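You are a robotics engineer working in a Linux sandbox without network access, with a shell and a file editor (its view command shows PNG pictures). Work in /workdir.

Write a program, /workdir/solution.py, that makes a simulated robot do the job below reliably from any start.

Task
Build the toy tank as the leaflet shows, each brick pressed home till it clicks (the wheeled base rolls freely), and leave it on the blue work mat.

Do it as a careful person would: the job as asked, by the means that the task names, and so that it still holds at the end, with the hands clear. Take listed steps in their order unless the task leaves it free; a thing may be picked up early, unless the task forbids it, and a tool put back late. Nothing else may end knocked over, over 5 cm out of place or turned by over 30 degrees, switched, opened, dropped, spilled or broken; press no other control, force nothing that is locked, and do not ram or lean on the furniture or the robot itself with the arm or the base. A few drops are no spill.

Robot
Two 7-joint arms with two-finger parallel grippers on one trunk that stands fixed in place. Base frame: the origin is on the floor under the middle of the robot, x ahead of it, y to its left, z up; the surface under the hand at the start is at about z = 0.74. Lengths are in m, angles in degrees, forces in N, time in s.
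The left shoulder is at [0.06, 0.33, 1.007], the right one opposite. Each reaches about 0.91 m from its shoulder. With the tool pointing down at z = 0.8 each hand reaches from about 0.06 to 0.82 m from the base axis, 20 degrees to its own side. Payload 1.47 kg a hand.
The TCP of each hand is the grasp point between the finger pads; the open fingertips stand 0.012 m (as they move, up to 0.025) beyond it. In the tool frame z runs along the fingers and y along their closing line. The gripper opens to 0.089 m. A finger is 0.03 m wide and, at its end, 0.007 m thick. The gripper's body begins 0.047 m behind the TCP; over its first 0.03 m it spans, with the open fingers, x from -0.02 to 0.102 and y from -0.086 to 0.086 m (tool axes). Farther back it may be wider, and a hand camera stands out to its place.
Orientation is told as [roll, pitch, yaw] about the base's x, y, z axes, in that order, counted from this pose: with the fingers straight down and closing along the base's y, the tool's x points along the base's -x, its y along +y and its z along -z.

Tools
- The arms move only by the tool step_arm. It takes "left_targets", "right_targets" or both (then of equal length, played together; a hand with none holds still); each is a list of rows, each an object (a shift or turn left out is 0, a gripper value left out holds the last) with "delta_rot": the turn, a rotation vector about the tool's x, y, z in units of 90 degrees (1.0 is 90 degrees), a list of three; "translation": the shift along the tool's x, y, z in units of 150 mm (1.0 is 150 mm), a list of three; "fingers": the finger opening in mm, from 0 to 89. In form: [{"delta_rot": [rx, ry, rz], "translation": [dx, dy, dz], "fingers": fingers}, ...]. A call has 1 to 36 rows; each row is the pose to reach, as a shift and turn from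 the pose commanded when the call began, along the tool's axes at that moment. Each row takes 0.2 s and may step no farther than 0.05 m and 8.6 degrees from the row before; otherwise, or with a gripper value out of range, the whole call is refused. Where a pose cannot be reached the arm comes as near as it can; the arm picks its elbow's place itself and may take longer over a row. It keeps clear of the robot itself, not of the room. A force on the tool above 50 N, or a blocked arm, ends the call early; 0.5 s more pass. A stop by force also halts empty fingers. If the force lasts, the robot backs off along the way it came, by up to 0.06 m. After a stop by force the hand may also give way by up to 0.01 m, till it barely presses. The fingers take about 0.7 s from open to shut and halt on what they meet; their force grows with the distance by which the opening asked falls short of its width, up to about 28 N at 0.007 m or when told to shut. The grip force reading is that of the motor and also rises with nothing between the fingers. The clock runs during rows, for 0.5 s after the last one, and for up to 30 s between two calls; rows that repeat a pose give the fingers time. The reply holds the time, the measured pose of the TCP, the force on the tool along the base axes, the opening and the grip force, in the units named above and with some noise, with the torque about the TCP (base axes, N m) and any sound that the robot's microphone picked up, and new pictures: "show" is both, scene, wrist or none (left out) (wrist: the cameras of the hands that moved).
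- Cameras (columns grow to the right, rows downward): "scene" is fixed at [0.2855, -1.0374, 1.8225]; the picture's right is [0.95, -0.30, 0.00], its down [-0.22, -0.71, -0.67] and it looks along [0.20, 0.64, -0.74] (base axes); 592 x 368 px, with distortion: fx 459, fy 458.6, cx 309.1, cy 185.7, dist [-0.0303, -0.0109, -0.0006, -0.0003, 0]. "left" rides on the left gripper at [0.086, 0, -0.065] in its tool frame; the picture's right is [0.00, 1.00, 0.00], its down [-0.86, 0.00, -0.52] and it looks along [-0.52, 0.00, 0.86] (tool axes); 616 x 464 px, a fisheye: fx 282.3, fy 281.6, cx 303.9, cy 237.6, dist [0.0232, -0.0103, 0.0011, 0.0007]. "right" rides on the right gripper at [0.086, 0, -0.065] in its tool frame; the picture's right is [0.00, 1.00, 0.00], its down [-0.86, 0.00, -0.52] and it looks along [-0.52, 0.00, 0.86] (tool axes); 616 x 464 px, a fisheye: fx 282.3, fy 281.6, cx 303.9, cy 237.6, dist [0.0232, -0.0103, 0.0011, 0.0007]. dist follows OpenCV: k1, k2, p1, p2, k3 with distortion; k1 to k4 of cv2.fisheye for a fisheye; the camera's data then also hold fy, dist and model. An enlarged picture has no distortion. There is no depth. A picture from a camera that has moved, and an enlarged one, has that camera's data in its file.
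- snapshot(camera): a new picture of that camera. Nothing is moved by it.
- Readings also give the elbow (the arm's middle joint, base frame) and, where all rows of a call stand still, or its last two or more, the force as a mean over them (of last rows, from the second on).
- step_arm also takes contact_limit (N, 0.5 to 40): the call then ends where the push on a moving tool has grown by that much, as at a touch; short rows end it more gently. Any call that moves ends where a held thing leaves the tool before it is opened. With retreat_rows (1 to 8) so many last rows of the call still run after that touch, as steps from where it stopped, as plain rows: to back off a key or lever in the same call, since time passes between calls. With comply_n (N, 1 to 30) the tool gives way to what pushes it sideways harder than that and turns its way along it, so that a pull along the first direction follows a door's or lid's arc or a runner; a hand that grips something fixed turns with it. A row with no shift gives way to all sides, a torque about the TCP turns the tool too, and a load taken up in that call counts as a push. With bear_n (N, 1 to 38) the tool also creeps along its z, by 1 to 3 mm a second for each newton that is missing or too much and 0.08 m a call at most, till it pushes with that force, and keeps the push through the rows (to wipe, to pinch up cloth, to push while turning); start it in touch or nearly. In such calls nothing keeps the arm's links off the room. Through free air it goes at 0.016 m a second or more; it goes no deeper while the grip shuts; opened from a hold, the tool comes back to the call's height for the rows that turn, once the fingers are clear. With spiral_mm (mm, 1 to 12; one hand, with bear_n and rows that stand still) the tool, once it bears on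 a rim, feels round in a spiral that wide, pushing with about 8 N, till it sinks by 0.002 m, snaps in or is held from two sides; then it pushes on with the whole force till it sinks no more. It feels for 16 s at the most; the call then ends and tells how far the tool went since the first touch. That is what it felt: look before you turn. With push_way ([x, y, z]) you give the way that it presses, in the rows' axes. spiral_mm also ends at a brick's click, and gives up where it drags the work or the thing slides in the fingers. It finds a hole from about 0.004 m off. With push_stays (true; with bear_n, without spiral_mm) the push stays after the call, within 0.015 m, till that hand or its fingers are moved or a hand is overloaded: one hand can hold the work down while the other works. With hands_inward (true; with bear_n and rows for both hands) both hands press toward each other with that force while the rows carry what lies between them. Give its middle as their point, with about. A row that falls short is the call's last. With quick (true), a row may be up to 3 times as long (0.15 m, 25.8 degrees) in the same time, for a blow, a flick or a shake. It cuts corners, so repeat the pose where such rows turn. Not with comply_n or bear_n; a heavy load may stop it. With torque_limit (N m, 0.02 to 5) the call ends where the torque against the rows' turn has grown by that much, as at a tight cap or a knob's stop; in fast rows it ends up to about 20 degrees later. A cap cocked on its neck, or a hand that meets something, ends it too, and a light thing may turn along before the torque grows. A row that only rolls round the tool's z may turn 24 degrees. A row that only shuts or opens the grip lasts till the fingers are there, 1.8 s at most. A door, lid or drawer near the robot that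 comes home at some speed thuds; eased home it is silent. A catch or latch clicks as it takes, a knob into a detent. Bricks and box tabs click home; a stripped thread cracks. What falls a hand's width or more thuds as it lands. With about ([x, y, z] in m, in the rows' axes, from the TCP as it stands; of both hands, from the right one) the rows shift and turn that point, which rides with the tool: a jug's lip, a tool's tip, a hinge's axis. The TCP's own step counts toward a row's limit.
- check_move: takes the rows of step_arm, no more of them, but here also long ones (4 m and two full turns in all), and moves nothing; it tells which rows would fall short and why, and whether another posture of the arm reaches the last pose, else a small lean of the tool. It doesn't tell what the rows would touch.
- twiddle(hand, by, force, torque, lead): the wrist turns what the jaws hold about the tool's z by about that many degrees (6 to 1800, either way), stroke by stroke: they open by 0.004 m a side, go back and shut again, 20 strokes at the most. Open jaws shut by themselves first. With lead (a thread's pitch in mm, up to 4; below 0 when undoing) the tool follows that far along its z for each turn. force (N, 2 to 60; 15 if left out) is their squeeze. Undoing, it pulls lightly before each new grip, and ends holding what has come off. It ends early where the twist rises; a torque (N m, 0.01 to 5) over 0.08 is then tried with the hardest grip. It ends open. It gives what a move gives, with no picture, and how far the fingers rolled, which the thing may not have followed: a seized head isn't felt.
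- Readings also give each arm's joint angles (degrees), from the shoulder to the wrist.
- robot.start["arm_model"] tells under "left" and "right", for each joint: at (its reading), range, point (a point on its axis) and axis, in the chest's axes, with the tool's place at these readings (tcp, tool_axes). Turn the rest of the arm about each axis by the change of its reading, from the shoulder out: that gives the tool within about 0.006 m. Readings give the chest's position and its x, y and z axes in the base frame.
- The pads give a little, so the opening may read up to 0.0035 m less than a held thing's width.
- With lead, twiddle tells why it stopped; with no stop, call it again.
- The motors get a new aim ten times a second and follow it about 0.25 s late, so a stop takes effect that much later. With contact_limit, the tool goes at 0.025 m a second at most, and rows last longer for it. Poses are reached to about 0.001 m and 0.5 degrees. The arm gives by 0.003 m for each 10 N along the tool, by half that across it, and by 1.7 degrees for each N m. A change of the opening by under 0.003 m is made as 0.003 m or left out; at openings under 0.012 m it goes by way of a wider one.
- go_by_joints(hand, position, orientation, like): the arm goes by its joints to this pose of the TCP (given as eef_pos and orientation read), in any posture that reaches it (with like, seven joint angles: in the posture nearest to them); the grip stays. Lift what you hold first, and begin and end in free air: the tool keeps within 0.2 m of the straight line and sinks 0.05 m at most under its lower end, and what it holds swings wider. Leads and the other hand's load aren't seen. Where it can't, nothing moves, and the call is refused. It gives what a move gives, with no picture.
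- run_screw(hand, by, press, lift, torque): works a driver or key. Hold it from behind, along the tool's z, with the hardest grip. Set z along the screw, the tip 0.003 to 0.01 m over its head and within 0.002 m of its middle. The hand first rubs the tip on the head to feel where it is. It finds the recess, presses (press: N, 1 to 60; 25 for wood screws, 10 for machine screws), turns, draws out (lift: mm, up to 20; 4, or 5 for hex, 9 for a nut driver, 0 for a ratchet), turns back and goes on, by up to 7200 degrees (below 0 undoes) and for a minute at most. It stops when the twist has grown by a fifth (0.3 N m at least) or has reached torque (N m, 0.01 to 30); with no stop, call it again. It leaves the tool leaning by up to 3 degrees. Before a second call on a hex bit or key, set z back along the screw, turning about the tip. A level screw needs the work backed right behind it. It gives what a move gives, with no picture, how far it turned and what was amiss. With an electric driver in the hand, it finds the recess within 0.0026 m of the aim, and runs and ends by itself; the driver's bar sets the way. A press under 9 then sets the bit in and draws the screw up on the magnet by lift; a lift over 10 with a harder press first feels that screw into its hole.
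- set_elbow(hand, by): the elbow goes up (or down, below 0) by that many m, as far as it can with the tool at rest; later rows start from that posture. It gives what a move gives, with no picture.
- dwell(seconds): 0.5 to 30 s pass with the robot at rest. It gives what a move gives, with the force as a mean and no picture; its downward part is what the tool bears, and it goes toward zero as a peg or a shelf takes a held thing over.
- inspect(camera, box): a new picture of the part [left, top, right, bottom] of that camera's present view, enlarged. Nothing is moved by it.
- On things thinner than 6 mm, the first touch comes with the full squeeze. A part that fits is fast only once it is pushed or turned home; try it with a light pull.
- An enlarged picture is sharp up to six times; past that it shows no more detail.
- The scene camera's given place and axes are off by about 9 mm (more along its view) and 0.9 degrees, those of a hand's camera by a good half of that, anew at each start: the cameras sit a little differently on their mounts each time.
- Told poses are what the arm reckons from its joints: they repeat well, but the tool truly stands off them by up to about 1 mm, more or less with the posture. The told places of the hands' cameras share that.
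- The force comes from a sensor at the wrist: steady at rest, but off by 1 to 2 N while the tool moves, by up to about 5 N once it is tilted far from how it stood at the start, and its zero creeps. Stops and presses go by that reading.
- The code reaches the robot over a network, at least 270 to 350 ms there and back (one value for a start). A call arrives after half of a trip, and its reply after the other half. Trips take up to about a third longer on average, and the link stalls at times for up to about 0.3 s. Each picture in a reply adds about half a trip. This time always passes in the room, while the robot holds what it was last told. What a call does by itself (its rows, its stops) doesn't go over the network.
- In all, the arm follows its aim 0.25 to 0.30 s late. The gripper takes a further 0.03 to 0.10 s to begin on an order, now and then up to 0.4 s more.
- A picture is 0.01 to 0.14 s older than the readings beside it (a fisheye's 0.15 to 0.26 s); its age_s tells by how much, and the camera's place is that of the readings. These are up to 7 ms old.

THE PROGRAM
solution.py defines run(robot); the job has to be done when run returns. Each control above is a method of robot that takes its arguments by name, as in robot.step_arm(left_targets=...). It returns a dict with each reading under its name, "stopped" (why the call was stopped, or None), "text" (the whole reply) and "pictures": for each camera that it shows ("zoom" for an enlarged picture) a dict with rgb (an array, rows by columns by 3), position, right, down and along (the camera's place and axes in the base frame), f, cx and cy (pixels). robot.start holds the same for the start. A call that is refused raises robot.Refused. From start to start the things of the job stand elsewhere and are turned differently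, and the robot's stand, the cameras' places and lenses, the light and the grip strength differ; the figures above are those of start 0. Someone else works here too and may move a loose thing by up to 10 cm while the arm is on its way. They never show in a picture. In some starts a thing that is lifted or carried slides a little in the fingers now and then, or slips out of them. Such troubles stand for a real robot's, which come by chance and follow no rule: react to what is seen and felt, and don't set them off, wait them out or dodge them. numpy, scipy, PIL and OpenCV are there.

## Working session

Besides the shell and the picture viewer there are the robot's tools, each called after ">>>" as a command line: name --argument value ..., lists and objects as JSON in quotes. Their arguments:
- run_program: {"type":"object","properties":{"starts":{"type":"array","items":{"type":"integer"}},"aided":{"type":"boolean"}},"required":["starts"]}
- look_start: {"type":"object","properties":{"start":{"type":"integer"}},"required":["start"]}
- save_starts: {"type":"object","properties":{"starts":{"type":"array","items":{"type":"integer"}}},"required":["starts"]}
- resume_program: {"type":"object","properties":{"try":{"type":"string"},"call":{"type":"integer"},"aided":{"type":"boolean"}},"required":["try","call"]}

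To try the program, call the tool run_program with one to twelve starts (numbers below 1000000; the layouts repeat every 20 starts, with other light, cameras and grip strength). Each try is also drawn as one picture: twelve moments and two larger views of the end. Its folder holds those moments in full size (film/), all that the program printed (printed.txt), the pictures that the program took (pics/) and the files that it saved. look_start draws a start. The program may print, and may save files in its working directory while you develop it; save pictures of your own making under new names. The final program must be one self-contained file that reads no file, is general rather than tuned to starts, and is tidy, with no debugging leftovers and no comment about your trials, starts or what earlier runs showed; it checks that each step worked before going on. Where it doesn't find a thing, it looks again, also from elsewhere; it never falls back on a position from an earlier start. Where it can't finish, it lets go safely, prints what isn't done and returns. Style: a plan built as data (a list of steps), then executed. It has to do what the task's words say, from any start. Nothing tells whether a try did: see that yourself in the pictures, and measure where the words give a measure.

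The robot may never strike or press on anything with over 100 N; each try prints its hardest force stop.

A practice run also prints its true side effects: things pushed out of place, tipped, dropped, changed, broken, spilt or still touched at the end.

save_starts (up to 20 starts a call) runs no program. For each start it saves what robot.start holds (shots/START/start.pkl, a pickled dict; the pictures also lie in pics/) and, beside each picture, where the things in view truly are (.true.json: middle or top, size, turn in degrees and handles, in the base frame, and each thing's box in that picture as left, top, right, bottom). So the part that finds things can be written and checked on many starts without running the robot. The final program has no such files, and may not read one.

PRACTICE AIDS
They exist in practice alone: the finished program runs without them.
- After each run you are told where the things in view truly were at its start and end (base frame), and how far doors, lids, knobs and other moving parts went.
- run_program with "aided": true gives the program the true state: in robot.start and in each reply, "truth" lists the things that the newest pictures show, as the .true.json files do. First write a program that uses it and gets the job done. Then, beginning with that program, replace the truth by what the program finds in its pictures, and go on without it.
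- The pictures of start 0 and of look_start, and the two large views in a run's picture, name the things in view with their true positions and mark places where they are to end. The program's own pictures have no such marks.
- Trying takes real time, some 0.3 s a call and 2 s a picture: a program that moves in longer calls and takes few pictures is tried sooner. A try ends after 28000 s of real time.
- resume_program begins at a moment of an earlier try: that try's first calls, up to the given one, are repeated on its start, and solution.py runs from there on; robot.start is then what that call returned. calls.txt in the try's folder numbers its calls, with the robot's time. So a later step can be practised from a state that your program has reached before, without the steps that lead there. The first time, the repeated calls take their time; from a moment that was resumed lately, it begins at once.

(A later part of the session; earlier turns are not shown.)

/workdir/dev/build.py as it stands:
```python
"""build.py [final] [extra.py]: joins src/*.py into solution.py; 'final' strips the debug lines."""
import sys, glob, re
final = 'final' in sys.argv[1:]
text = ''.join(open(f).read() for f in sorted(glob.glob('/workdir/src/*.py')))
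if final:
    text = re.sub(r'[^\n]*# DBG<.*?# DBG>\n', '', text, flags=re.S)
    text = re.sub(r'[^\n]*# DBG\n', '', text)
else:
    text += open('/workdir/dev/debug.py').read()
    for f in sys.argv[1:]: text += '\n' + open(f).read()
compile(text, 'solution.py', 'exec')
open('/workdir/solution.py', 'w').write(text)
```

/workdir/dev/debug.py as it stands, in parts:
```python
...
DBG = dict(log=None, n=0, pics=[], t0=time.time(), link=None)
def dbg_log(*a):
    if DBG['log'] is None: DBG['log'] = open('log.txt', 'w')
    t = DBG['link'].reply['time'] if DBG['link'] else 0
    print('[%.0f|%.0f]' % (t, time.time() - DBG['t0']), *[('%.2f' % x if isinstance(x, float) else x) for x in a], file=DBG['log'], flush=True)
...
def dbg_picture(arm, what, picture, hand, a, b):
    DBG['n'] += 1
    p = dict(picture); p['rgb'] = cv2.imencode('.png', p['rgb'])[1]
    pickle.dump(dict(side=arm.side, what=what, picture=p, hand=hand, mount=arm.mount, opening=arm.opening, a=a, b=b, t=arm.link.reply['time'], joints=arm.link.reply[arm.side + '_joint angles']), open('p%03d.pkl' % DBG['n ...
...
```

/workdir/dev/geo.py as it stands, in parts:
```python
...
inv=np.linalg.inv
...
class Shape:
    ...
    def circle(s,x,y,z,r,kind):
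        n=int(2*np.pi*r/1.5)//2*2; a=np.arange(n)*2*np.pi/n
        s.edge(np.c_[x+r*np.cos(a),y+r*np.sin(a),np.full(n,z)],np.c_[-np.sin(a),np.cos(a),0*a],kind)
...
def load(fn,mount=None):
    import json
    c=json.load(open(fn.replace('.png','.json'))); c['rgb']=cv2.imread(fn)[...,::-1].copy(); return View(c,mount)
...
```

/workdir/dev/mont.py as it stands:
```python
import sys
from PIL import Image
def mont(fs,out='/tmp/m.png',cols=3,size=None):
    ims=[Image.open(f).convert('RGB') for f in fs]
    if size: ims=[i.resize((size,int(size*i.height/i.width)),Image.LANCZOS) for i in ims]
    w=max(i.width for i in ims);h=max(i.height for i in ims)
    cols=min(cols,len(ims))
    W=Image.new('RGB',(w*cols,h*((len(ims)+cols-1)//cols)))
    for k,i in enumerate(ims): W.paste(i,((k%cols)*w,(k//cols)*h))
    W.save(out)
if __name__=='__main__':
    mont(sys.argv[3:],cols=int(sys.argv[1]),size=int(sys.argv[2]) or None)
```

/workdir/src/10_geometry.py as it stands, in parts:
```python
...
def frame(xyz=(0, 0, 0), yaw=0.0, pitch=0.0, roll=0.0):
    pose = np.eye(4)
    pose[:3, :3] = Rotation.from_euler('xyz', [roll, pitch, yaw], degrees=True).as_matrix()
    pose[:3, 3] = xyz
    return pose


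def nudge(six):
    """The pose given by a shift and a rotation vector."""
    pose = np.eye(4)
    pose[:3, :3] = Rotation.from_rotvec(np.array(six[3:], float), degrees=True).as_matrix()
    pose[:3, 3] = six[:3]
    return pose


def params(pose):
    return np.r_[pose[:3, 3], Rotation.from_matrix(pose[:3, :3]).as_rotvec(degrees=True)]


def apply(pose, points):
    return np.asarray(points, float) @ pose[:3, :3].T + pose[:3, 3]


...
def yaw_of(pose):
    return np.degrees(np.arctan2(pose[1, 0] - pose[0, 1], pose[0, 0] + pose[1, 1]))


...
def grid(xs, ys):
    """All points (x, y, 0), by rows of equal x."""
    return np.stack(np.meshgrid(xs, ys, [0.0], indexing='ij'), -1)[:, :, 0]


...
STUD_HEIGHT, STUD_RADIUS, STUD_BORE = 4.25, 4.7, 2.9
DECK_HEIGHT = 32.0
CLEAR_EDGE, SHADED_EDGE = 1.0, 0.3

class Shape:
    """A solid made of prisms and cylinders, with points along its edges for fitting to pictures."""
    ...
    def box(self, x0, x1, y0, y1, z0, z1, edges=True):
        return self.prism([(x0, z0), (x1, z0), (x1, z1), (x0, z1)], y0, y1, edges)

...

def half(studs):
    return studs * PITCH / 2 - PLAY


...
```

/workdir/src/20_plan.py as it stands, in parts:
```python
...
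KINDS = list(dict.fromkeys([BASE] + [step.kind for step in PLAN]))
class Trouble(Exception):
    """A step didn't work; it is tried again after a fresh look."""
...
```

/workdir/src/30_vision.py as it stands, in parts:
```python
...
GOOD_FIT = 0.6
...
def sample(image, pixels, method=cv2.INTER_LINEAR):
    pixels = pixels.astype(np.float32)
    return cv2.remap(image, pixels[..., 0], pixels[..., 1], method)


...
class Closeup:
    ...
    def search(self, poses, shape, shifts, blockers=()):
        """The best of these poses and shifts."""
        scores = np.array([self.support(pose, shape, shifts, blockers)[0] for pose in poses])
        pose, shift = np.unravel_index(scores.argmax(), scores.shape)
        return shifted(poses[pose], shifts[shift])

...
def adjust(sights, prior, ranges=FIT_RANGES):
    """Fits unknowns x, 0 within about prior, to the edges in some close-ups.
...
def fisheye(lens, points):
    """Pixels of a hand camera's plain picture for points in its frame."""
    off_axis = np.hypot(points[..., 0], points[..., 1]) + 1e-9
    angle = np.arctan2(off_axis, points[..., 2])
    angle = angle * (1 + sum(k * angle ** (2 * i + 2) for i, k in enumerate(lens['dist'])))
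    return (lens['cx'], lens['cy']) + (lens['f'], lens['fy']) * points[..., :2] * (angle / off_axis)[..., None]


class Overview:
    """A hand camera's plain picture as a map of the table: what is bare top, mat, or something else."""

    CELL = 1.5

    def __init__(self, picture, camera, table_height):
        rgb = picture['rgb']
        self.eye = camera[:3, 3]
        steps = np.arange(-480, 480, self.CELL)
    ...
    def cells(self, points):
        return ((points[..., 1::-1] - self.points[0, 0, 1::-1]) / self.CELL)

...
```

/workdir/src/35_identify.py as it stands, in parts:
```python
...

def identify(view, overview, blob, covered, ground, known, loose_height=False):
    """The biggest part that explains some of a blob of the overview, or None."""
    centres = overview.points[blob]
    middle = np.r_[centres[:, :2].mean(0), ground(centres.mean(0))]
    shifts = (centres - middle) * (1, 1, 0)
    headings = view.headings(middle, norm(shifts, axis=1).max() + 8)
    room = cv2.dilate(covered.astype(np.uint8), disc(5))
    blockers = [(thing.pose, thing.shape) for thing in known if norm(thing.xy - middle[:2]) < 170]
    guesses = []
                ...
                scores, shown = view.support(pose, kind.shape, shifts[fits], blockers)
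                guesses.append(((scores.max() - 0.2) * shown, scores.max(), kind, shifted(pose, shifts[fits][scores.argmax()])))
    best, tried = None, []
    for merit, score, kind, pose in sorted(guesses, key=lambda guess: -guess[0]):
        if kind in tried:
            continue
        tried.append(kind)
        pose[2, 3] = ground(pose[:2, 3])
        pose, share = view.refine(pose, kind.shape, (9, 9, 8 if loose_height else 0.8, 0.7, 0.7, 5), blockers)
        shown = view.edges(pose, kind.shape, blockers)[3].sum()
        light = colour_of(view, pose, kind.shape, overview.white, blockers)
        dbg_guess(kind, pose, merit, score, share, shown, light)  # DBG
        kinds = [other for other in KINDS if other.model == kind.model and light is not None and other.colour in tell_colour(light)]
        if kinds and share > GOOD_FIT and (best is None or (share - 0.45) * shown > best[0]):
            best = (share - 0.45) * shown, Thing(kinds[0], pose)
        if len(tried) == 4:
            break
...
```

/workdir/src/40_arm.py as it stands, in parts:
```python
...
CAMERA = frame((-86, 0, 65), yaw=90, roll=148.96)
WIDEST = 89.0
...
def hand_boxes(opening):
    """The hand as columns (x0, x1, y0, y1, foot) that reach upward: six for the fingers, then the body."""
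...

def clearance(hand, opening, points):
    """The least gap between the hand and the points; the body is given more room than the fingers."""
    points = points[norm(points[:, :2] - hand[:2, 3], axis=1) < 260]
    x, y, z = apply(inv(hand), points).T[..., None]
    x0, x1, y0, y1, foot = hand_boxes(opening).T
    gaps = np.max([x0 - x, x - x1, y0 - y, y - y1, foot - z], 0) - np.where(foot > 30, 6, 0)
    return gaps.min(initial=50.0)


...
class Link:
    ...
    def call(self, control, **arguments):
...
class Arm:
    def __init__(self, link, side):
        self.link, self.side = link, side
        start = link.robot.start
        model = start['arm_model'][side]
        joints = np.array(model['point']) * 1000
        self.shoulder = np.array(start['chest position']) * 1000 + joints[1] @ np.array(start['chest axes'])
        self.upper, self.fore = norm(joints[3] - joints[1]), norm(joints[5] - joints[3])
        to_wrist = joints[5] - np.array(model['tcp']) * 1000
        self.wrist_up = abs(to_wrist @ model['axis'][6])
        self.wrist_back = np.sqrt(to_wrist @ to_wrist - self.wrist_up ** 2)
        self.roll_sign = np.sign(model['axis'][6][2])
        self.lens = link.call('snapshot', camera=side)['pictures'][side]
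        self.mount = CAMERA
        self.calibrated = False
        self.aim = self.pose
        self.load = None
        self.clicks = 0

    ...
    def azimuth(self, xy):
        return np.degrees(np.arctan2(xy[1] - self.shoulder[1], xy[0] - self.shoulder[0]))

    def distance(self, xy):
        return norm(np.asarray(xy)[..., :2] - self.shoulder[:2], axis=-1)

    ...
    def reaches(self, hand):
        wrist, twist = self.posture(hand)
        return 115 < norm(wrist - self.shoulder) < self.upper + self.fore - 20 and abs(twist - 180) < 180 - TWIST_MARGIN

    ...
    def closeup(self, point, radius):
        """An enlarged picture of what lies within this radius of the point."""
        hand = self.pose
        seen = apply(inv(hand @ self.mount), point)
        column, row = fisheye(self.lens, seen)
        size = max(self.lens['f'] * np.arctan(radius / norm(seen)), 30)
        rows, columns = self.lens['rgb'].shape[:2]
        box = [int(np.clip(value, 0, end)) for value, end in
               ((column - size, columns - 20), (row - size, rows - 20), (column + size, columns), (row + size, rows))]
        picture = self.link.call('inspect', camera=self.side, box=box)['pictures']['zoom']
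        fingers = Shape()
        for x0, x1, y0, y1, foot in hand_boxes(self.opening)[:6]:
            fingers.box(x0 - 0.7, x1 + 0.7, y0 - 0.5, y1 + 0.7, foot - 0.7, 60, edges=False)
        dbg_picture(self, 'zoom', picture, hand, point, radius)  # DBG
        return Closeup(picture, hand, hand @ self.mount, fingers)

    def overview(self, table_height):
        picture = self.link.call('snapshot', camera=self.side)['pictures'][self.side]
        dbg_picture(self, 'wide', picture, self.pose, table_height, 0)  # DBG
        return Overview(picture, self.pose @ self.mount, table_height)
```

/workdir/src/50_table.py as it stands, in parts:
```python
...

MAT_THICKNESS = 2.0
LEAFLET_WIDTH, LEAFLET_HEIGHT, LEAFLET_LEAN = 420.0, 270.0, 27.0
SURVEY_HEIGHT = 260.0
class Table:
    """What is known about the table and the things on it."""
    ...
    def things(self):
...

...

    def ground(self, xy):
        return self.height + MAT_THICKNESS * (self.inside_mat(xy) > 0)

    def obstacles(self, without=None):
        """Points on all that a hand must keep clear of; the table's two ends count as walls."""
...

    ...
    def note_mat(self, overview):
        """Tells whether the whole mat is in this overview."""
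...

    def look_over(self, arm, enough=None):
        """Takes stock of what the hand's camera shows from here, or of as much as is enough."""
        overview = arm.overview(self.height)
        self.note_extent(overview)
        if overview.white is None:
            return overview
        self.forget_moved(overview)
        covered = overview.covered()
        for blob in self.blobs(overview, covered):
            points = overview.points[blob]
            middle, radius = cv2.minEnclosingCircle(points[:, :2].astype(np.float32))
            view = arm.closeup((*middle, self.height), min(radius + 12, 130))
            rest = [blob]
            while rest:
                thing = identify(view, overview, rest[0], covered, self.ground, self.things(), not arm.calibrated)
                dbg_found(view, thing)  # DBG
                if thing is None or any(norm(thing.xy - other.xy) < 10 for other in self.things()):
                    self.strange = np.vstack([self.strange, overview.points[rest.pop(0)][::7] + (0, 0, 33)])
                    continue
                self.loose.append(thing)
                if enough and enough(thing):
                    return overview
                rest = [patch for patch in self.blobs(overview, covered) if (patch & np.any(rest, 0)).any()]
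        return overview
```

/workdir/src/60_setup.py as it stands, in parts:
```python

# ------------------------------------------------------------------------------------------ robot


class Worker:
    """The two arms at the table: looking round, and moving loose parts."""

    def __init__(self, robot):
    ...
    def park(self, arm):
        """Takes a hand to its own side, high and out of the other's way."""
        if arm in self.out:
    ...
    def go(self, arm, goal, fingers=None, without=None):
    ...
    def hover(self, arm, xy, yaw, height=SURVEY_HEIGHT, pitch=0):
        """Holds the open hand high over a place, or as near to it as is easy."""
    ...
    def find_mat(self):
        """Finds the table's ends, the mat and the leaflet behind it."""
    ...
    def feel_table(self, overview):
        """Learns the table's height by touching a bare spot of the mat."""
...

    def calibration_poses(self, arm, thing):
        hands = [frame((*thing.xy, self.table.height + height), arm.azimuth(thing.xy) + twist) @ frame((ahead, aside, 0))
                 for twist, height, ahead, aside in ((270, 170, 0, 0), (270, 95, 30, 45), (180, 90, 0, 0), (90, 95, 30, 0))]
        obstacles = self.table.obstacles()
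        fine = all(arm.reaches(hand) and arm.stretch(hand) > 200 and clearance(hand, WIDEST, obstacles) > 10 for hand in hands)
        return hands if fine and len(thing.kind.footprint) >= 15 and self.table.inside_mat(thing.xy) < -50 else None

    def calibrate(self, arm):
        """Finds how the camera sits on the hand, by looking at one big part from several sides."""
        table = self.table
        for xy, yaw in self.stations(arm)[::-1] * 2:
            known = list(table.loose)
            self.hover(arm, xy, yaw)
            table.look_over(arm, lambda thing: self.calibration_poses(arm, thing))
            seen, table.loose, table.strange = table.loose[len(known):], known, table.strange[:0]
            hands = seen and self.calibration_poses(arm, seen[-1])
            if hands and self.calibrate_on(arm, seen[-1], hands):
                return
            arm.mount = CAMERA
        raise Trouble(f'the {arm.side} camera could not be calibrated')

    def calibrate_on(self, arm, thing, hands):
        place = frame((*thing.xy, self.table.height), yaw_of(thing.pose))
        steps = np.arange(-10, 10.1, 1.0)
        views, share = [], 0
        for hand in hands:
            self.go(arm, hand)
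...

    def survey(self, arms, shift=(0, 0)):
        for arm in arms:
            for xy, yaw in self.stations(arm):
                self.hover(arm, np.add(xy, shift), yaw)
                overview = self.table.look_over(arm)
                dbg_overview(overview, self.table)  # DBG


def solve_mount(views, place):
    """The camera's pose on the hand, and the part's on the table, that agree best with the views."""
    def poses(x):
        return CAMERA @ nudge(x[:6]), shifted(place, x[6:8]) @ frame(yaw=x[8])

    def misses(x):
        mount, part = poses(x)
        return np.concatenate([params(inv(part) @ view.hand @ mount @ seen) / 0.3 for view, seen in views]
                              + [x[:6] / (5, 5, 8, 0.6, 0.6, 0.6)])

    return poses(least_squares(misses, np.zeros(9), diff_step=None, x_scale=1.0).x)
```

View /tmp/m.png

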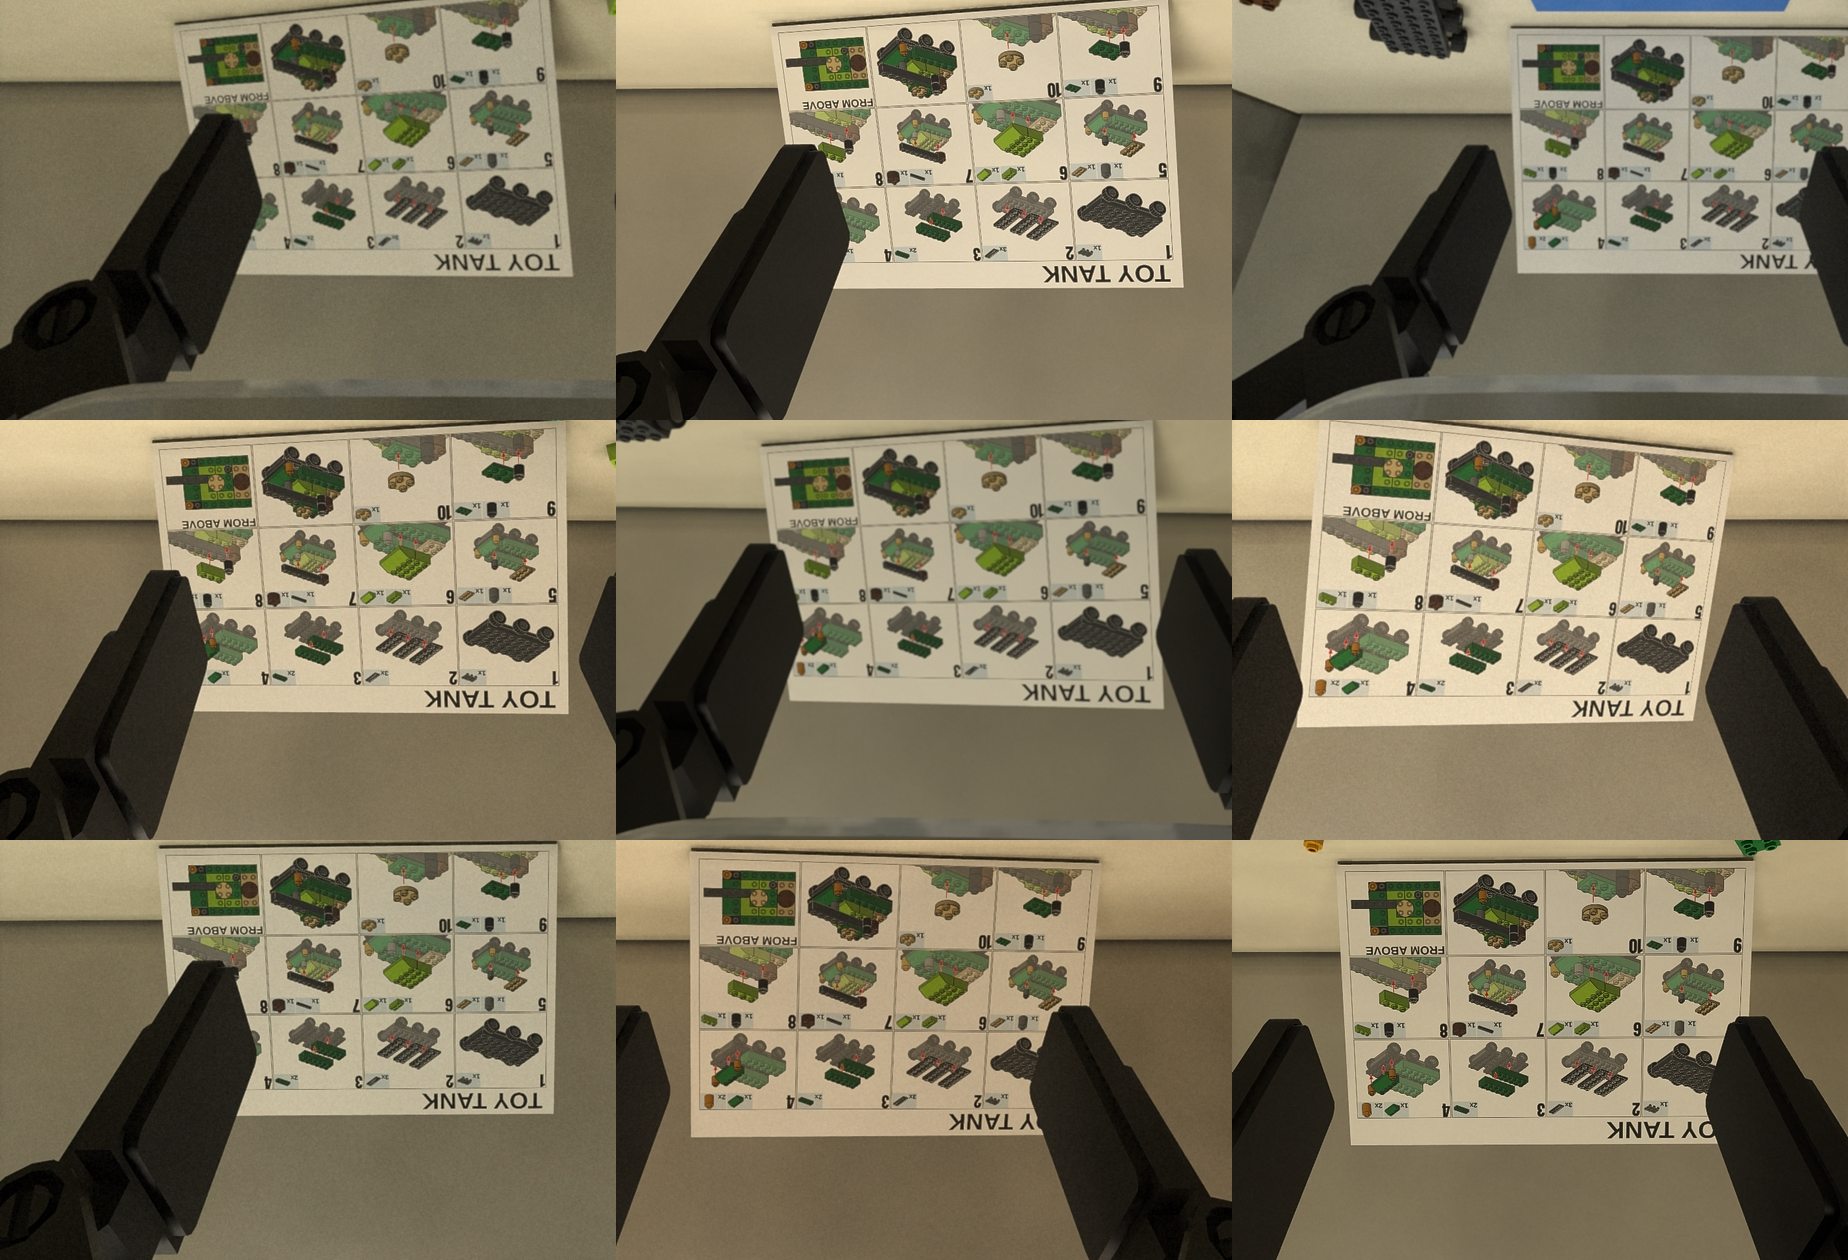

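```bash
cd /workdir && python - <<'E'
import re
p='src/60_setup.py'; s=open(p).read()
i=s.index('    def calibration_poses'); j=s.index('    def survey')
s=s[:i]+'''    def calibrate(self, arm):
        """Finds how the camera sits on the hand, by looking at a corner of the mat from several sides."""
        table = self.table
        views = []
        for corner in sorted(table.mat_corners(), key=lambda corner: arm.distance(corner[:2, 3]))[:2]:
            xy = apply(corner, (25, 25, 0))[:2]
            for twist, height, ahead, aside in CALIBRATION_VIEWS:
                hand = frame((*xy, table.height + height), arm.azimuth(xy) + twist) @ frame((ahead, aside, 0))
                if arm.reaches(hand) and clearance(hand, WIDEST, table.obstacles()) > 15:
                    self.go(arm, hand, WIDEST)
                    views.append(arm.wide_view())
            mount, share = fit_mount(views, corner)
            dbg_log('mount', arm.side, len(views), params(inv(CAMERA) @ mount), share)  # DBG
            if share > GOOD_FIT and len(views) >= len(CALIBRATION_VIEWS) - 2:
                arm.mount = mount
                return
        raise Trouble(f'the {arm.side} camera could not be calibrated')

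'''+s[j:]
s=s[:s.index('def solve_mount')]+'''def fit_mount(views, corner):
    """The camera's pose on the hand that agrees best with these views of a corner of the mat."""
    rim = MatCorner()
    sights = [(view, rim, (), lambda x, hand=view.hand: (hand @ CAMERA @ nudge(x[:6]), corner @ frame((*x[6:8], 0), x[8])))
              for view in views]
    x, share = adjust(sights, (5, 5, 8, 0.6, 0.6, 0.6, 10, 10, 2), (20, 12, 6, 3, 2, 1.5, 1.5))
    dbg_log('corner', corner[:3, 3], x[6:])  # DBG
    return CAMERA @ nudge(x[:6]), share
'''
s=s.replace('''# ------------------------------------------------------------------------------------------ robot

''','''# ------------------------------------------------------------------------------------------ robot

CALIBRATION_VIEWS = ((270, 260, 0, 0), (270, 100, 0, 70), (270, 100, 0, -70), (180, 100, 40, 0),
                     (180, 100, -40, 0), (90, 100, 0, 60), (90, 100, 0, -60), (90, 260, 0, 0))

''')
open(p,'w').write(s)

p='src/50_table.py'; s=open(p).read()
s=s.replace('MAT_THICKNESS = 2.0\n','')
s=s.replace('''    def ground(self''','''    def mat_corners(self):
        """A frame at each corner of the mat, on the table, with its x and y along the rim."""
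        signs = (-1, -1), (1, -1), (1, 1), (-1, 1)
        return [self.mat @ frame((*(self.mat_half * sign), -MAT_THICKNESS), 90 * i) for i, sign in enumerate(signs)]

    def ground(self''')
s=s.replace('def look_over(self, arm, enough=None):','def look_over(self, arm):').replace(', or of as much as is enough','')
s=s.replace('self.things(), not arm.calibrated)','self.things())').replace('''                if enough and enough(thing):
                    return overview
''','')
open(p,'w').write(s)

p='src/35_identify.py'; s=open(p).read()
s=s.replace(', loose_height=False','').replace('8 if loose_height else 0.8','0.8')
open(p,'w').write(s)

p='src/10_geometry.py'; s=open(p).read()
s=s.replace('DECK_HEIGHT = 32.0\n','DECK_HEIGHT, MAT_THICKNESS = 32.0, 2.0\n')
s=s.replace('''def half(studs):''','''class MatCorner(Shape):
    """Two sides of the mat. Their upper edge shows from within, and their lower edge from without."""

    def seen_from(self, eye):
        tangents = np.repeat(np.eye(3)[:2], 100, axis=0)
        points = tangents * np.tile(np.linspace(8, 200, 100), 2)[:, None]
        points[:, 2] = MAT_THICKNESS * (tangents[:, 1::-1] @ eye[:2] > 0)
        return points, tangents, np.full(len(points), CLEAR_EDGE)


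def half(studs):''')
open(p,'w').write(s)

p='src/30_vision.py'; s=open(p).read()
s=s.replace('''class Overview:''','''class WideView(Closeup):
    """A hand camera's plain picture, without the rows that the gripper fills."""

    def __init__(self, picture, hand, camera, fingers):
        super().__init__({**picture, 'rgb': picture['rgb'][:int(picture['cy'] + 0.2 * picture['f'])]}, hand, camera, fingers)
        self.lens = picture

    def pixels(self, points):
        return fisheye(self.lens, points)


class Overview:''')
open(p,'w').write(s)

p='src/40_arm.py'; s=open(p).read()
s=s.replace('''        self.calibrated = False
''','')
s=s.replace('''        fingers = Shape()
        for x0, x1, y0, y1, foot in hand_boxes(self.opening)[:6]:
            fingers.box(x0 - 0.7, x1 + 0.7, y0 - 0.5, y1 + 0.7, foot - 0.7, 60, edges=False)
''','')
s=s.replace('''hand @ self.mount, fingers)
''','''hand @ self.mount, finger_shape(self.opening))

    def wide_view(self):
        picture = self.link.call('snapshot', camera=self.side)['pictures'][self.side]
        dbg_picture(self, 'cal', picture, self.pose, 0, 0)  # DBG
        return WideView(picture, self.pose, self.pose @ self.mount, finger_shape(self.opening))
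''')
s=s.replace('''def clearance(''','''def finger_shape(opening):
    fingers = Shape()
    for x0, x1, y0, y1, foot in hand_boxes(opening)[:6]:
        fingers.box(x0 - 0.7, x1 + 0.7, y0 - 0.5, y1 + 0.7, foot - 0.7, 60, edges=False)
    return fingers


def clearance(''')
open(p,'w').write(s)
E
cat > dev/t_survey.py <<'E'
def run(robot):
    w = Worker(robot)
    try:
        front = w.find_mat()
        w.hover(w.right, w.table.mat[:2,3]+(-130,0), 0, 230, -35)
        L=w.table.leaflet
        w.right.closeup(L.reshape(-1,30,3)[5,7], 124)
        w.feel_table(front)
        w.calibrate(w.right); w.survey([w.right])
        w.calibrate(w.left); w.survey([w.left])
        w.park(w.left)
    except Trouble as t:
        print('TROUBLE', t)
    print(len(w.table.loose), len(w.table.strange), time.time()-DBG['t0'])
    pickle.dump(w.table.__dict__ | dict(loose=[(t.kind.name,t.pose) for t in w.table.loose]), open('things.pkl','wb'))
E
python dev/build.py dev/t_survey.py; cat dev/base.py dev/geo.py | grep -n "M0" | head; ls runs/01[0-5]_start0/; for r in 010 011 012 013 014 015; do echo == $r; grep -i -m3 spiral runs/${r}_start0/calls.txt | cut -c1-250; done
```

```text
runs/010_start0/:
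a3.png
a4.png
calls.txt
film
film.png
pics
printed.txt
solution.py

runs/011_start0/:
calls.txt
film
film.png
pics
printed.txt
solution.py

runs/012_start0/:
a3.png
a4.png
a5.png
calls.txt
film
film.png
pics
printed.txt
solution.py

runs/013_start0/:
calls.txt
film
film.png
pics
printed.txt
solution.py

runs/014_start0/:
calls.txt
film
film.png
pics
printed.txt
solution.py

runs/015_start0/:
calls.txt
film
film.png
pics
printed.txt
solution.py
== 010
== 011
== 012
== 013
== 014
== 015
```

>>> run_program --starts '[0,7,9]'

```text
start 0: the program ran to its end; ended at 132 s after 88 calls; force stops 0; side effects: none; picture: runs/020_start0/film.png
truly, at the start (base frame, m): blue work mat top [0.55, -0.05, 0.742], turned -90.0 degrees; dark grey wheeled base middle [0.597, -0.353, 0.758], turned -108.0 degrees; black two-by-six building plate middle [0.627, 0.261, 0.745], turned -118.0 degrees; black two-by-six building plate middle [0.474, 0.16, 0.745], turned -174.0 degrees; black two-by-six building plate middle [0.407, -0.54, 0.745], turned -137.0 degrees; green two-by-six brick middle [0.494, 0.366, 0.752], turned 10.0 degrees; green two-by-six brick middle [0.46, 0.25, 0.752], turned -108.0 degrees; yellow round brick middle [0.404, 0.291, 0.752], turned 81.0 degrees; yellow round brick middle [0.372, -0.111, 0.752], turned 147.0 degrees; green two-by-four sloped brick middle [0.758, 0.2, 0.752], turned 133.0 degrees; beige two-by-four building plate middle [0.468, -0.423, 0.745], turned 150.0 degrees; grey round brick middle [0.586, 0.146, 0.752], turned -159.0 degrees; light green two-by-four sloped brick middle [0.365, 0.051, 0.752], turned -152.0 degrees; light green two-by-four brick middle [0.499, 0.54, 0.752], turned -86.0 degrees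; brown round brick middle [0.567, -0.241, 0.752], turned 120.0 degrees; dark grey one-by-eight brick middle [0.383, -0.33, 0.752], turned 70.0 degrees
truly, at the end (base frame, m): blue work mat top [0.55, -0.05, 0.742], turned -90.0 degrees; dark grey wheeled base middle [0.597, -0.353, 0.758], turned -108.0 degrees; black two-by-six building plate middle [0.627, 0.261, 0.745], turned -118.0 degrees; black two-by-six building plate middle [0.474, 0.16, 0.745], turned -174.0 degrees; black two-by-six building plate middle [0.407, -0.54, 0.745], turned -137.0 degrees; green two-by-six brick middle [0.494, 0.366, 0.752], turned 10.0 degrees; green two-by-six brick middle [0.46, 0.25, 0.752], turned -108.0 degrees; yellow round brick middle [0.404, 0.291, 0.752], turned 81.0 degrees; yellow round brick middle [0.372, -0.111, 0.752], turned 147.0 degrees; green two-by-four sloped brick middle [0.758, 0.2, 0.752], turned 133.0 degrees; beige two-by-four building plate middle [0.468, -0.423, 0.745], turned 150.0 degrees; grey round brick middle [0.586, 0.146, 0.752], turned -159.0 degrees; light green two-by-four sloped brick middle [0.365, 0.051, 0.752], turned -152.0 degrees; light green two-by-four brick middle [0.499, 0.54, 0.752], turned -86.0 degrees; brown round brick middle [0.567, -0.241, 0.752], turned 120.0 degrees; dark grey one-by-eight brick middle [0.383, -0.33, 0.752], turned 70.0 degrees
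20 290 149.87720894813538

start 7: the program ran to its end; ended at 133 s after 82 calls; force stops 0; side effects: none; picture: runs/020_start7/film.png
truly, at the start (base frame, m): blue work mat top [0.6, -0.1, 0.742], turned -90.0 degrees; dark grey wheeled base middle [0.615, -0.509, 0.758], turned -5.0 degrees; black two-by-six building plate middle [0.53, 0.483, 0.745], turned -16.0 degrees; black two-by-six building plate middle [0.637, 0.124, 0.745], turned -87.0 degrees; black two-by-six building plate middle [0.529, -0.37, 0.745], turned 159.0 degrees; green two-by-six brick middle [0.609, 0.275, 0.752], turned -85.0 degrees; green two-by-six brick middle [0.694, 0.265, 0.752], turned -105.0 degrees; yellow round brick middle [0.487, 0.09, 0.752], turned 170.0 degrees; yellow round brick middle [0.588, -0.591, 0.752], turned -78.0 degrees; green two-by-four sloped brick middle [0.55, 0.322, 0.752], turned -13.0 degrees; beige two-by-four building plate middle [0.751, -0.368, 0.745], turned -100.0 degrees; grey round brick middle [0.46, 0.242, 0.752], turned -110.0 degrees; light green two-by-four sloped brick middle [0.415, -0.307, 0.752], turned 39.0 degrees; light green two-by-four brick middle [0.564, 0.119, 0.752], turned -31.0 degrees; brown round brick middle [0.488, -0.468, 0.752], turned -108.0 degrees; dark grey one-by-eight brick middle [0.437, -0.029, 0.752], turned 76.0 degrees
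truly, at the end (base frame, m): blue work mat top [0.6, -0.1, 0.742], turned -90.0 degrees; dark grey wheeled base middle [0.615, -0.509, 0.758], turned -5.0 degrees; black two-by-six building plate middle [0.53, 0.483, 0.745], turned -16.0 degrees; black two-by-six building plate middle [0.637, 0.124, 0.745], turned -87.0 degrees; black two-by-six building plate middle [0.529, -0.37, 0.745], turned 159.0 degrees; green two-by-six brick middle [0.609, 0.275, 0.752], turned -85.0 degrees; green two-by-six brick middle [0.694, 0.265, 0.752], turned -105.0 degrees; yellow round brick middle [0.487, 0.09, 0.752], turned 170.0 degrees; yellow round brick middle [0.588, -0.591, 0.752], turned -78.0 degrees; green two-by-four sloped brick middle [0.55, 0.322, 0.752], turned -13.0 degrees; beige two-by-four building plate middle [0.751, -0.368, 0.745], turned -100.0 degrees; grey round brick middle [0.46, 0.242, 0.752], turned -110.0 degrees; light green two-by-four sloped brick middle [0.415, -0.307, 0.752], turned 39.0 degrees; light green two-by-four brick middle [0.564, 0.119, 0.752], turned -31.0 degrees; brown round brick middle [0.488, -0.468, 0.752], turned -108.0 degrees; dark grey one-by-eight brick middle [0.437, -0.029, 0.752], turned 76.0 degrees
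20 89 148.05889797210693

start 9: the program ran to its end; ended at 140 s after 85 calls; force stops 0; side effects: none; picture: runs/020_start9/film.png
truly, at the start (base frame, m): blue work mat top [0.6, -0.05, 0.742], turned -90.0 degrees; dark grey wheeled base middle [0.654, -0.375, 0.758], turned 160.0 degrees; black two-by-six building plate middle [0.616, 0.202, 0.745], turned -4.0 degrees; black two-by-six building plate middle [0.429, 0.089, 0.745], turned -11.0 degrees; black two-by-six building plate middle [0.603, -0.236, 0.745], turned 115.0 degrees; green two-by-six brick middle [0.687, 0.127, 0.752], turned 36.0 degrees; green two-by-six brick middle [0.654, 0.271, 0.752], turned -164.0 degrees; yellow round brick middle [0.438, -0.244, 0.752], turned 162.0 degrees; yellow round brick middle [0.719, -0.244, 0.752], turned -118.0 degrees; green two-by-four sloped brick middle [0.545, 0.407, 0.752], turned -19.0 degrees; beige two-by-four building plate middle [0.468, -0.412, 0.745], turned -13.0 degrees; grey round brick middle [0.47, -0.097, 0.752], turned 10.0 degrees; light green two-by-four sloped brick middle [0.416, -0.038, 0.752], turned -63.0 degrees; light green two-by-four brick middle [0.466, 0.372, 0.752], turned 112.0 degrees; brown round brick middle [0.423, -0.101, 0.752], turned 15.0 degrees; dark grey one-by-eight brick middle [0.483, -0.282, 0.752], turned -94.0 degrees
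truly, at the end (base frame, m): blue work mat top [0.6, -0.05, 0.742], turned -90.0 degrees; dark grey wheeled base middle [0.654, -0.375, 0.758], turned 160.0 degrees; black two-by-six building plate middle [0.616, 0.202, 0.745], turned -4.0 degrees; black two-by-six building plate middle [0.429, 0.089, 0.745], turned -11.0 degrees; black two-by-six building plate middle [0.603, -0.236, 0.745], turned 115.0 degrees; green two-by-six brick middle [0.687, 0.127, 0.752], turned 36.0 degrees; green two-by-six brick middle [0.654, 0.271, 0.752], turned -164.0 degrees; yellow round brick middle [0.438, -0.244, 0.752], turned 162.0 degrees; yellow round brick middle [0.719, -0.244, 0.752], turned -118.0 degrees; green two-by-four sloped brick middle [0.545, 0.407, 0.752], turned -19.0 degrees; beige two-by-four building plate middle [0.468, -0.412, 0.745], turned -13.0 degrees; grey round brick middle [0.47, -0.097, 0.752], turned 10.0 degrees; light green two-by-four sloped brick middle [0.416, -0.038, 0.752], turned -63.0 degrees; light green two-by-four brick middle [0.466, 0.372, 0.752], turned 112.0 degrees; brown round brick middle [0.423, -0.101, 0.752], turned 15.0 degrees; dark grey one-by-eight brick middle [0.483, -0.282, 0.752], turned -94.0 degrees
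20 441 150.9038999080658
```

```bash
cd /workdir && for s in 0 7 9; do grep -E "mount|corner|table" runs/020_start$s/log.txt | cut -c1-200; done; cat > dev/cmp.py <<'E'
"""cmp.py RUN... : survey result against truth"""
import sys,glob,json,pickle,re,numpy as np
def truth(s):
    T={}
    for f in glob.glob(f'/workdir/shots/{s%20}/pics/*.true.json'):
        d=json.load(open(f)); d=d if isinstance(d,list) else d.get('things',d)
        for t in d:
            p=t.get('middle')
            if p: T[(t['name'],round(p[0],2),round(p[1],2))]=(t['name'],np.array(p)*1000,t.get('turn'))
    return list(T.values())
if __name__=='__main__':
  for r in sys.argv[1:]:
    s=int(re.search(r'start(\d+)',r).group(1)); T=truth(s)
    L=pickle.load(open(r+'/things.pkl','rb'))['loose']; errs=[]; out=[]
    used=set()
    for n,p,turn in T:
        d=[np.linalg.norm(q[:2,3]-p[:2]) for _,q in L]; i=int(np.argmin(d)) if d else 0
        if not d or d[i]>4: out.append(f'MISSING {n} {p[:2].round()}'); continue
        used.add(i); errs.append(L[i][1][:2,3]-p[:2])
    errs=np.array(errs)
    print(r,len(T),len(L),'mean',errs.mean(0).round(2),'rms',errs.std(0).round(2),'max',np.abs(errs).max().round(1),out,[(n,q[:2,3].round().tolist()) for i,(n,q) in enumerate(L) if i not in used])
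E
head -c 600 shots/0/pics/*scene*.true.json; python dev/cmp.py runs/020_start*
```

```text
[31|27] table 740.27 [ 308.5  -531.47] [852.25 651.75]
[58|54] corner [ 431.75 -180.97  740.  ] [-1.86 -3.85 -0.02]
[58|54] mount right 8 [ 2.06  3.62 -9.9  -0.47 -0.06  0.19] 1.00
[111|120] corner [431.75  76.53 740.  ] [-8.77 -1.68  0.14]
[111|120] mount left 8 [-2.79 -2.52  6.67 -0.45  0.15 -0.28] 1.00
[34|28] table 740.47 [ 353.99 -667.  ] [896.17 595.78]
[61|56] corner [ 472.67 -234.01  740.  ] [ 7.83 -0.51 -0.04]
[61|56] mount right 8 [-2.14  2.84  1.56 -1.02  0.35  0.28] 1.00
[113|119] corner [472.67  30.99 740.  ] [-4.02  7.38 -0.16]
[113|119] mount left 8 [ 3.18 -4.96  8.45  0.03 -0.2   0.35] 1.00
[32|28] table 740.27 [ 353.5  -538.49] [884.83 643.  ]
[60|56] corner [ 482.33 -192.49  740.  ] [-2.21  8.16  0.07]
[60|56] mount right 8 [ 1.8  -2.04  4.46 -0.07  0.87  0.19] 0.99
[121|126] corner [482.33  77.01 740.  ] [-7.78 -2.08 -0.02]
[121|126] mount left 8 [-0.99  4.24 11.41 -0.13  0.5   0.02] 0.99
{"time_s": 0.0, "things": [{"name": "blue work mat", "top": [0.55, -0.05, 0.742], "size": [0.27, 0.24], "yaw": -90.0}, {"name": "dark grey wheeled base", "centre": [0.597, -0.353, 0.758], "size": [0.128, 0.09, 0.036], "yaw": -108.0, "tilt": 0, "foot_top_z": [0.74, 0.776], "box": [327, 226, 352, 267]}, {"name": "black two-by-six building plate", "centre": [0.627, 0.261, 0.745], "size": [0.096, 0.032, 0.011], "yaw": -118.0, "tilt": 0, "foot_top_z": [0.74, 0.751], "box": [281, 109, 295, 127]}, {"name": "black two-by-six building plate", "centre": [0.474, 0.16, 0.745], "size": [0.096, 0.032, 0.011/workdir/dev/cmp.py:21: RuntimeWarning: Mean of empty slice.
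  print(r,len(T),len(L),'mean',errs.mean(0).round(2),'rms',errs.std(0).round(2),'max',np.abs(errs).max().round(1),out,[(n,q[:2,3].round().tolist()) for i,(n,q) in enumerate(L) if i not in used])
numpy/_core/_methods.py:144: RuntimeWarning: invalid value encountered in scalar divide
  ret = ret.dtype.type(ret / rcount)
numpy/_core/_methods.py:222: RuntimeWarning: Degrees of freedom <= 0 for slice
  ret = _var(a, axis=axis, dtype=dtype, out=out, ddof=ddof,
numpy/_core/_methods.py:180: RuntimeWarning: invalid value encountered in divide
  arrmean = um.true_divide(arrmean, div, out=arrmean,
numpy/_core/_methods.py:214: RuntimeWarning: invalid value encountered in scalar divide
  ret = ret.dtype.type(ret / rcount)
Traceback (most recent call last):
  File "/workdir/dev/cmp.py", line 21, in <module>
    print(r,len(T),len(L),'mean',errs.mean(0).round(2),'rms',errs.std(0).round(2),'max',np.abs(errs).max().round(1),out,[(n,q[:2,3].round().tolist()) for i,(n,q) in enumerate(L) if i not in used])
                                                                                        ~~~~~~~~~~~~~~~~^^
ValueError: zero-size array to reduction operation maximum which has no identity
```

```bash
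cd /workdir && sed -i "s/t.get('middle')/t.get('centre')/; s/t.get('turn')/t.get('yaw')/" dev/cmp.py && python dev/cmp.py runs/020_start*; ls runs/020_start9/o*; python dev/mont.py 3 600 runs/020_start9/o*
```

```text
runs/020_start0 15 20 mean [-0.34  0.12] rms [1.1 1.2] max 2.0 ['MISSING black two-by-six building plate [627. 261.]'] [('green 2x3 plate', [382.0, -227.0]), ('light green 1x3 brick', [736.0, 121.0]), ('beige round plate', [540.0, -520.0]), ('yellow round brick', [466.0, 438.0]), ('yellow round brick', [509.0, 444.0]), ('beige 2x4 plate', [634.0, 276.0])]
runs/020_start7 15 20 mean [-0.19 -0.47] rms [1.29 0.47] max 2.1 ['MISSING black two-by-six building plate [530. 483.]'] [('beige round plate', [435.0, -146.0]), ('green 2x3 plate', [651.0, -347.0]), ('light green 1x3 brick', [522.0, 193.0]), ('yellow round brick', [407.0, 275.0]), ('yellow round brick', [424.0, 105.0]), ('beige 2x4 plate', [545.0, 478.0])]
runs/020_start9 15 20 mean [ 0.62 -0.23] rms [0.63 0.59] max 1.7 ['MISSING green two-by-six brick [687. 127.]'] [('light green 2x4 brick', [674.0, 118.0]), ('beige round plate', [505.0, -473.0]), ('green 2x3 plate', [551.0, -558.0]), ('light green 1x3 brick', [412.0, 420.0]), ('yellow round brick', [384.0, 277.0]), ('yellow round brick', [520.0, 220.0])]
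runs/020_start9/o003.jpg
runs/020_start9/o021.jpg
runs/020_start9/o027.jpg
runs/020_start9/o030.jpg
runs/020_start9/o047.jpg
runs/020_start9/o048.jpg
```

View /tmp/m.png

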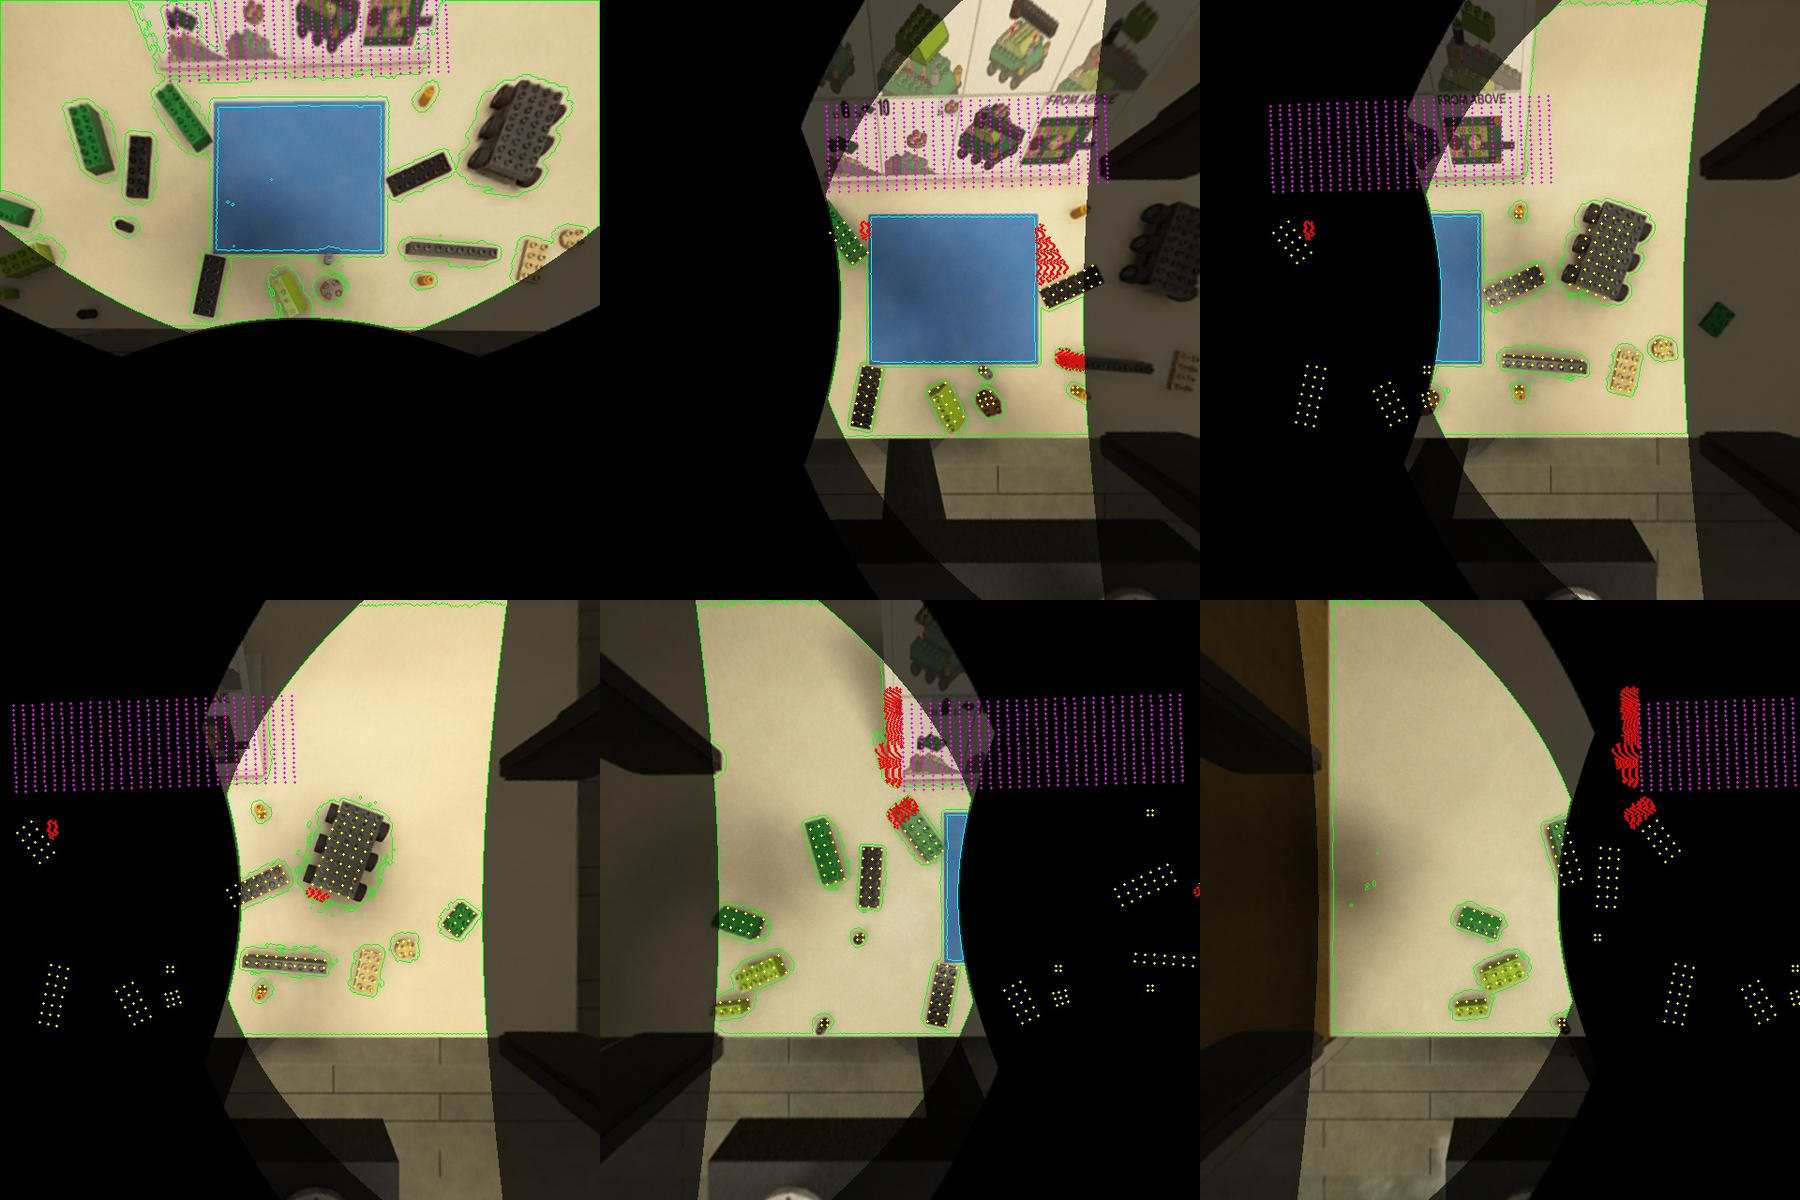

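```bash
cd /workdir && cat > dev/off.py <<'E'
"""offline helpers: exec(open('dev/off.py').read())"""
import glob,pickle,sys,os,re
exec(''.join(open(f).read() for f in sorted(glob.glob('/workdir/src/*.py'))))
exec(open('/workdir/dev/debug.py').read())
def dbg_log(*a):
    if DBG.get('say'): print(*[('%.2f' % x if isinstance(x, float) else x) for x in a])
def load(f):
    d=pickle.load(open(f,'rb')); d['picture']['rgb']=cv2.imdecode(d['picture']['rgb'],1); return d
def view_of(d):
    if d['what']=='wide': return Overview(d['picture'],d['hand']@d['mount'],d['a'])
    return (Closeup if d['what']=='zoom' else WideView)(d['picture'],d['hand'],d['hand']@d['mount'],finger_shape(d['opening']))
def pics(run): return sorted(glob.glob(f'{run}/p[0-9]*.pkl'))
KIND={k.name:k for k in KINDS}
E
cat > /tmp/a.py <<'E'
exec(open('/workdir/dev/off.py').read())
ims=[]
def note(self, overview):
    light = np.log(overview.colours.mean(2)).astype(np.float32)
    depths, sides = np.arange(95, 330, 1.5), np.arange(-420, 420, 3.0)
    best, foot = 0, None
    for turn in np.arange(-30, 30.1, 0.5):
        place = frame(self.mat[:3, 3], turn)
        band = sample(light, overview.cells(apply(place, grid(depths, sides))))
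        dark = np.clip(np.minimum(band[:-8], band[8:]) - band[4:-4], 0, 0.08) / 0.08
        rim = cv2.blur(dark, (int(LEAFLET_WIDTH / 3), 1), borderType=cv2.BORDER_CONSTANT)
        rim -= depths[4:-4, None] / 2000
        row, column = np.unravel_index(rim.argmax(), rim.shape)
        if rim[row, column] > best:
            best, foot = rim[row, column], place @ frame((depths[row + 4], sides[column], 0))
    return best, foot
for r in sorted(glob.glob('runs/019_start*'))+['runs/018_start2']:
    o=sorted(glob.glob(r+'/o*.jpg'))[0]; d=load(r+'/p'+o[-7:-4]+'.pkl'); ov=view_of(d)
    t=Table(); t.note_mat(ov); b,foot=note(t,ov); print(r,round(b,2),(foot[:2,3]-t.mat[:2,3]).round(),yaw_of(foot))
    im=np.clip(ov.colours*1.2,0,255).astype(np.uint8)
    for u in ov.cells(apply(foot,[(-8,-210,0),(-8,210,0),(-8,0,0)])): cv2.circle(im,tuple(u.round().astype(int).tolist()),3,(255,0,0),-1)
    ims.append(im[::-1,::-1,::-1][:190,90:550])
ims.append(ims[0]*0)
cv2.imwrite('/tmp/m.png',np.vstack([np.hstack(ims[i:i+3]) for i in (0,3,6,9)]))
E
python /tmp/a.py
```

```text
runs/019_start0 0.77 [ 215. -108.] 12.0
runs/019_start1 0.89 [223. -89.] 9.0
runs/019_start10 0.9 [210.  20.] -15.5
runs/019_start3 0.86 [152.  32.] -0.5
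runs/019_start4 0.9 [180.  -8.] 7.0
runs/019_start5 0.84 [205. -37.] 9.0
runs/019_start6 0.9 [197.  39.] -12.499999999999998
runs/019_start7 0.84 [216. -90.] 1.5000000000000002
runs/019_start8 0.9 [194.  48.] -3.5
runs/019_start9 0.91 [177.  11.] 1.5000000000000002
runs/018_start2 0.91 [174.  40.] -1.5000000000000002
```

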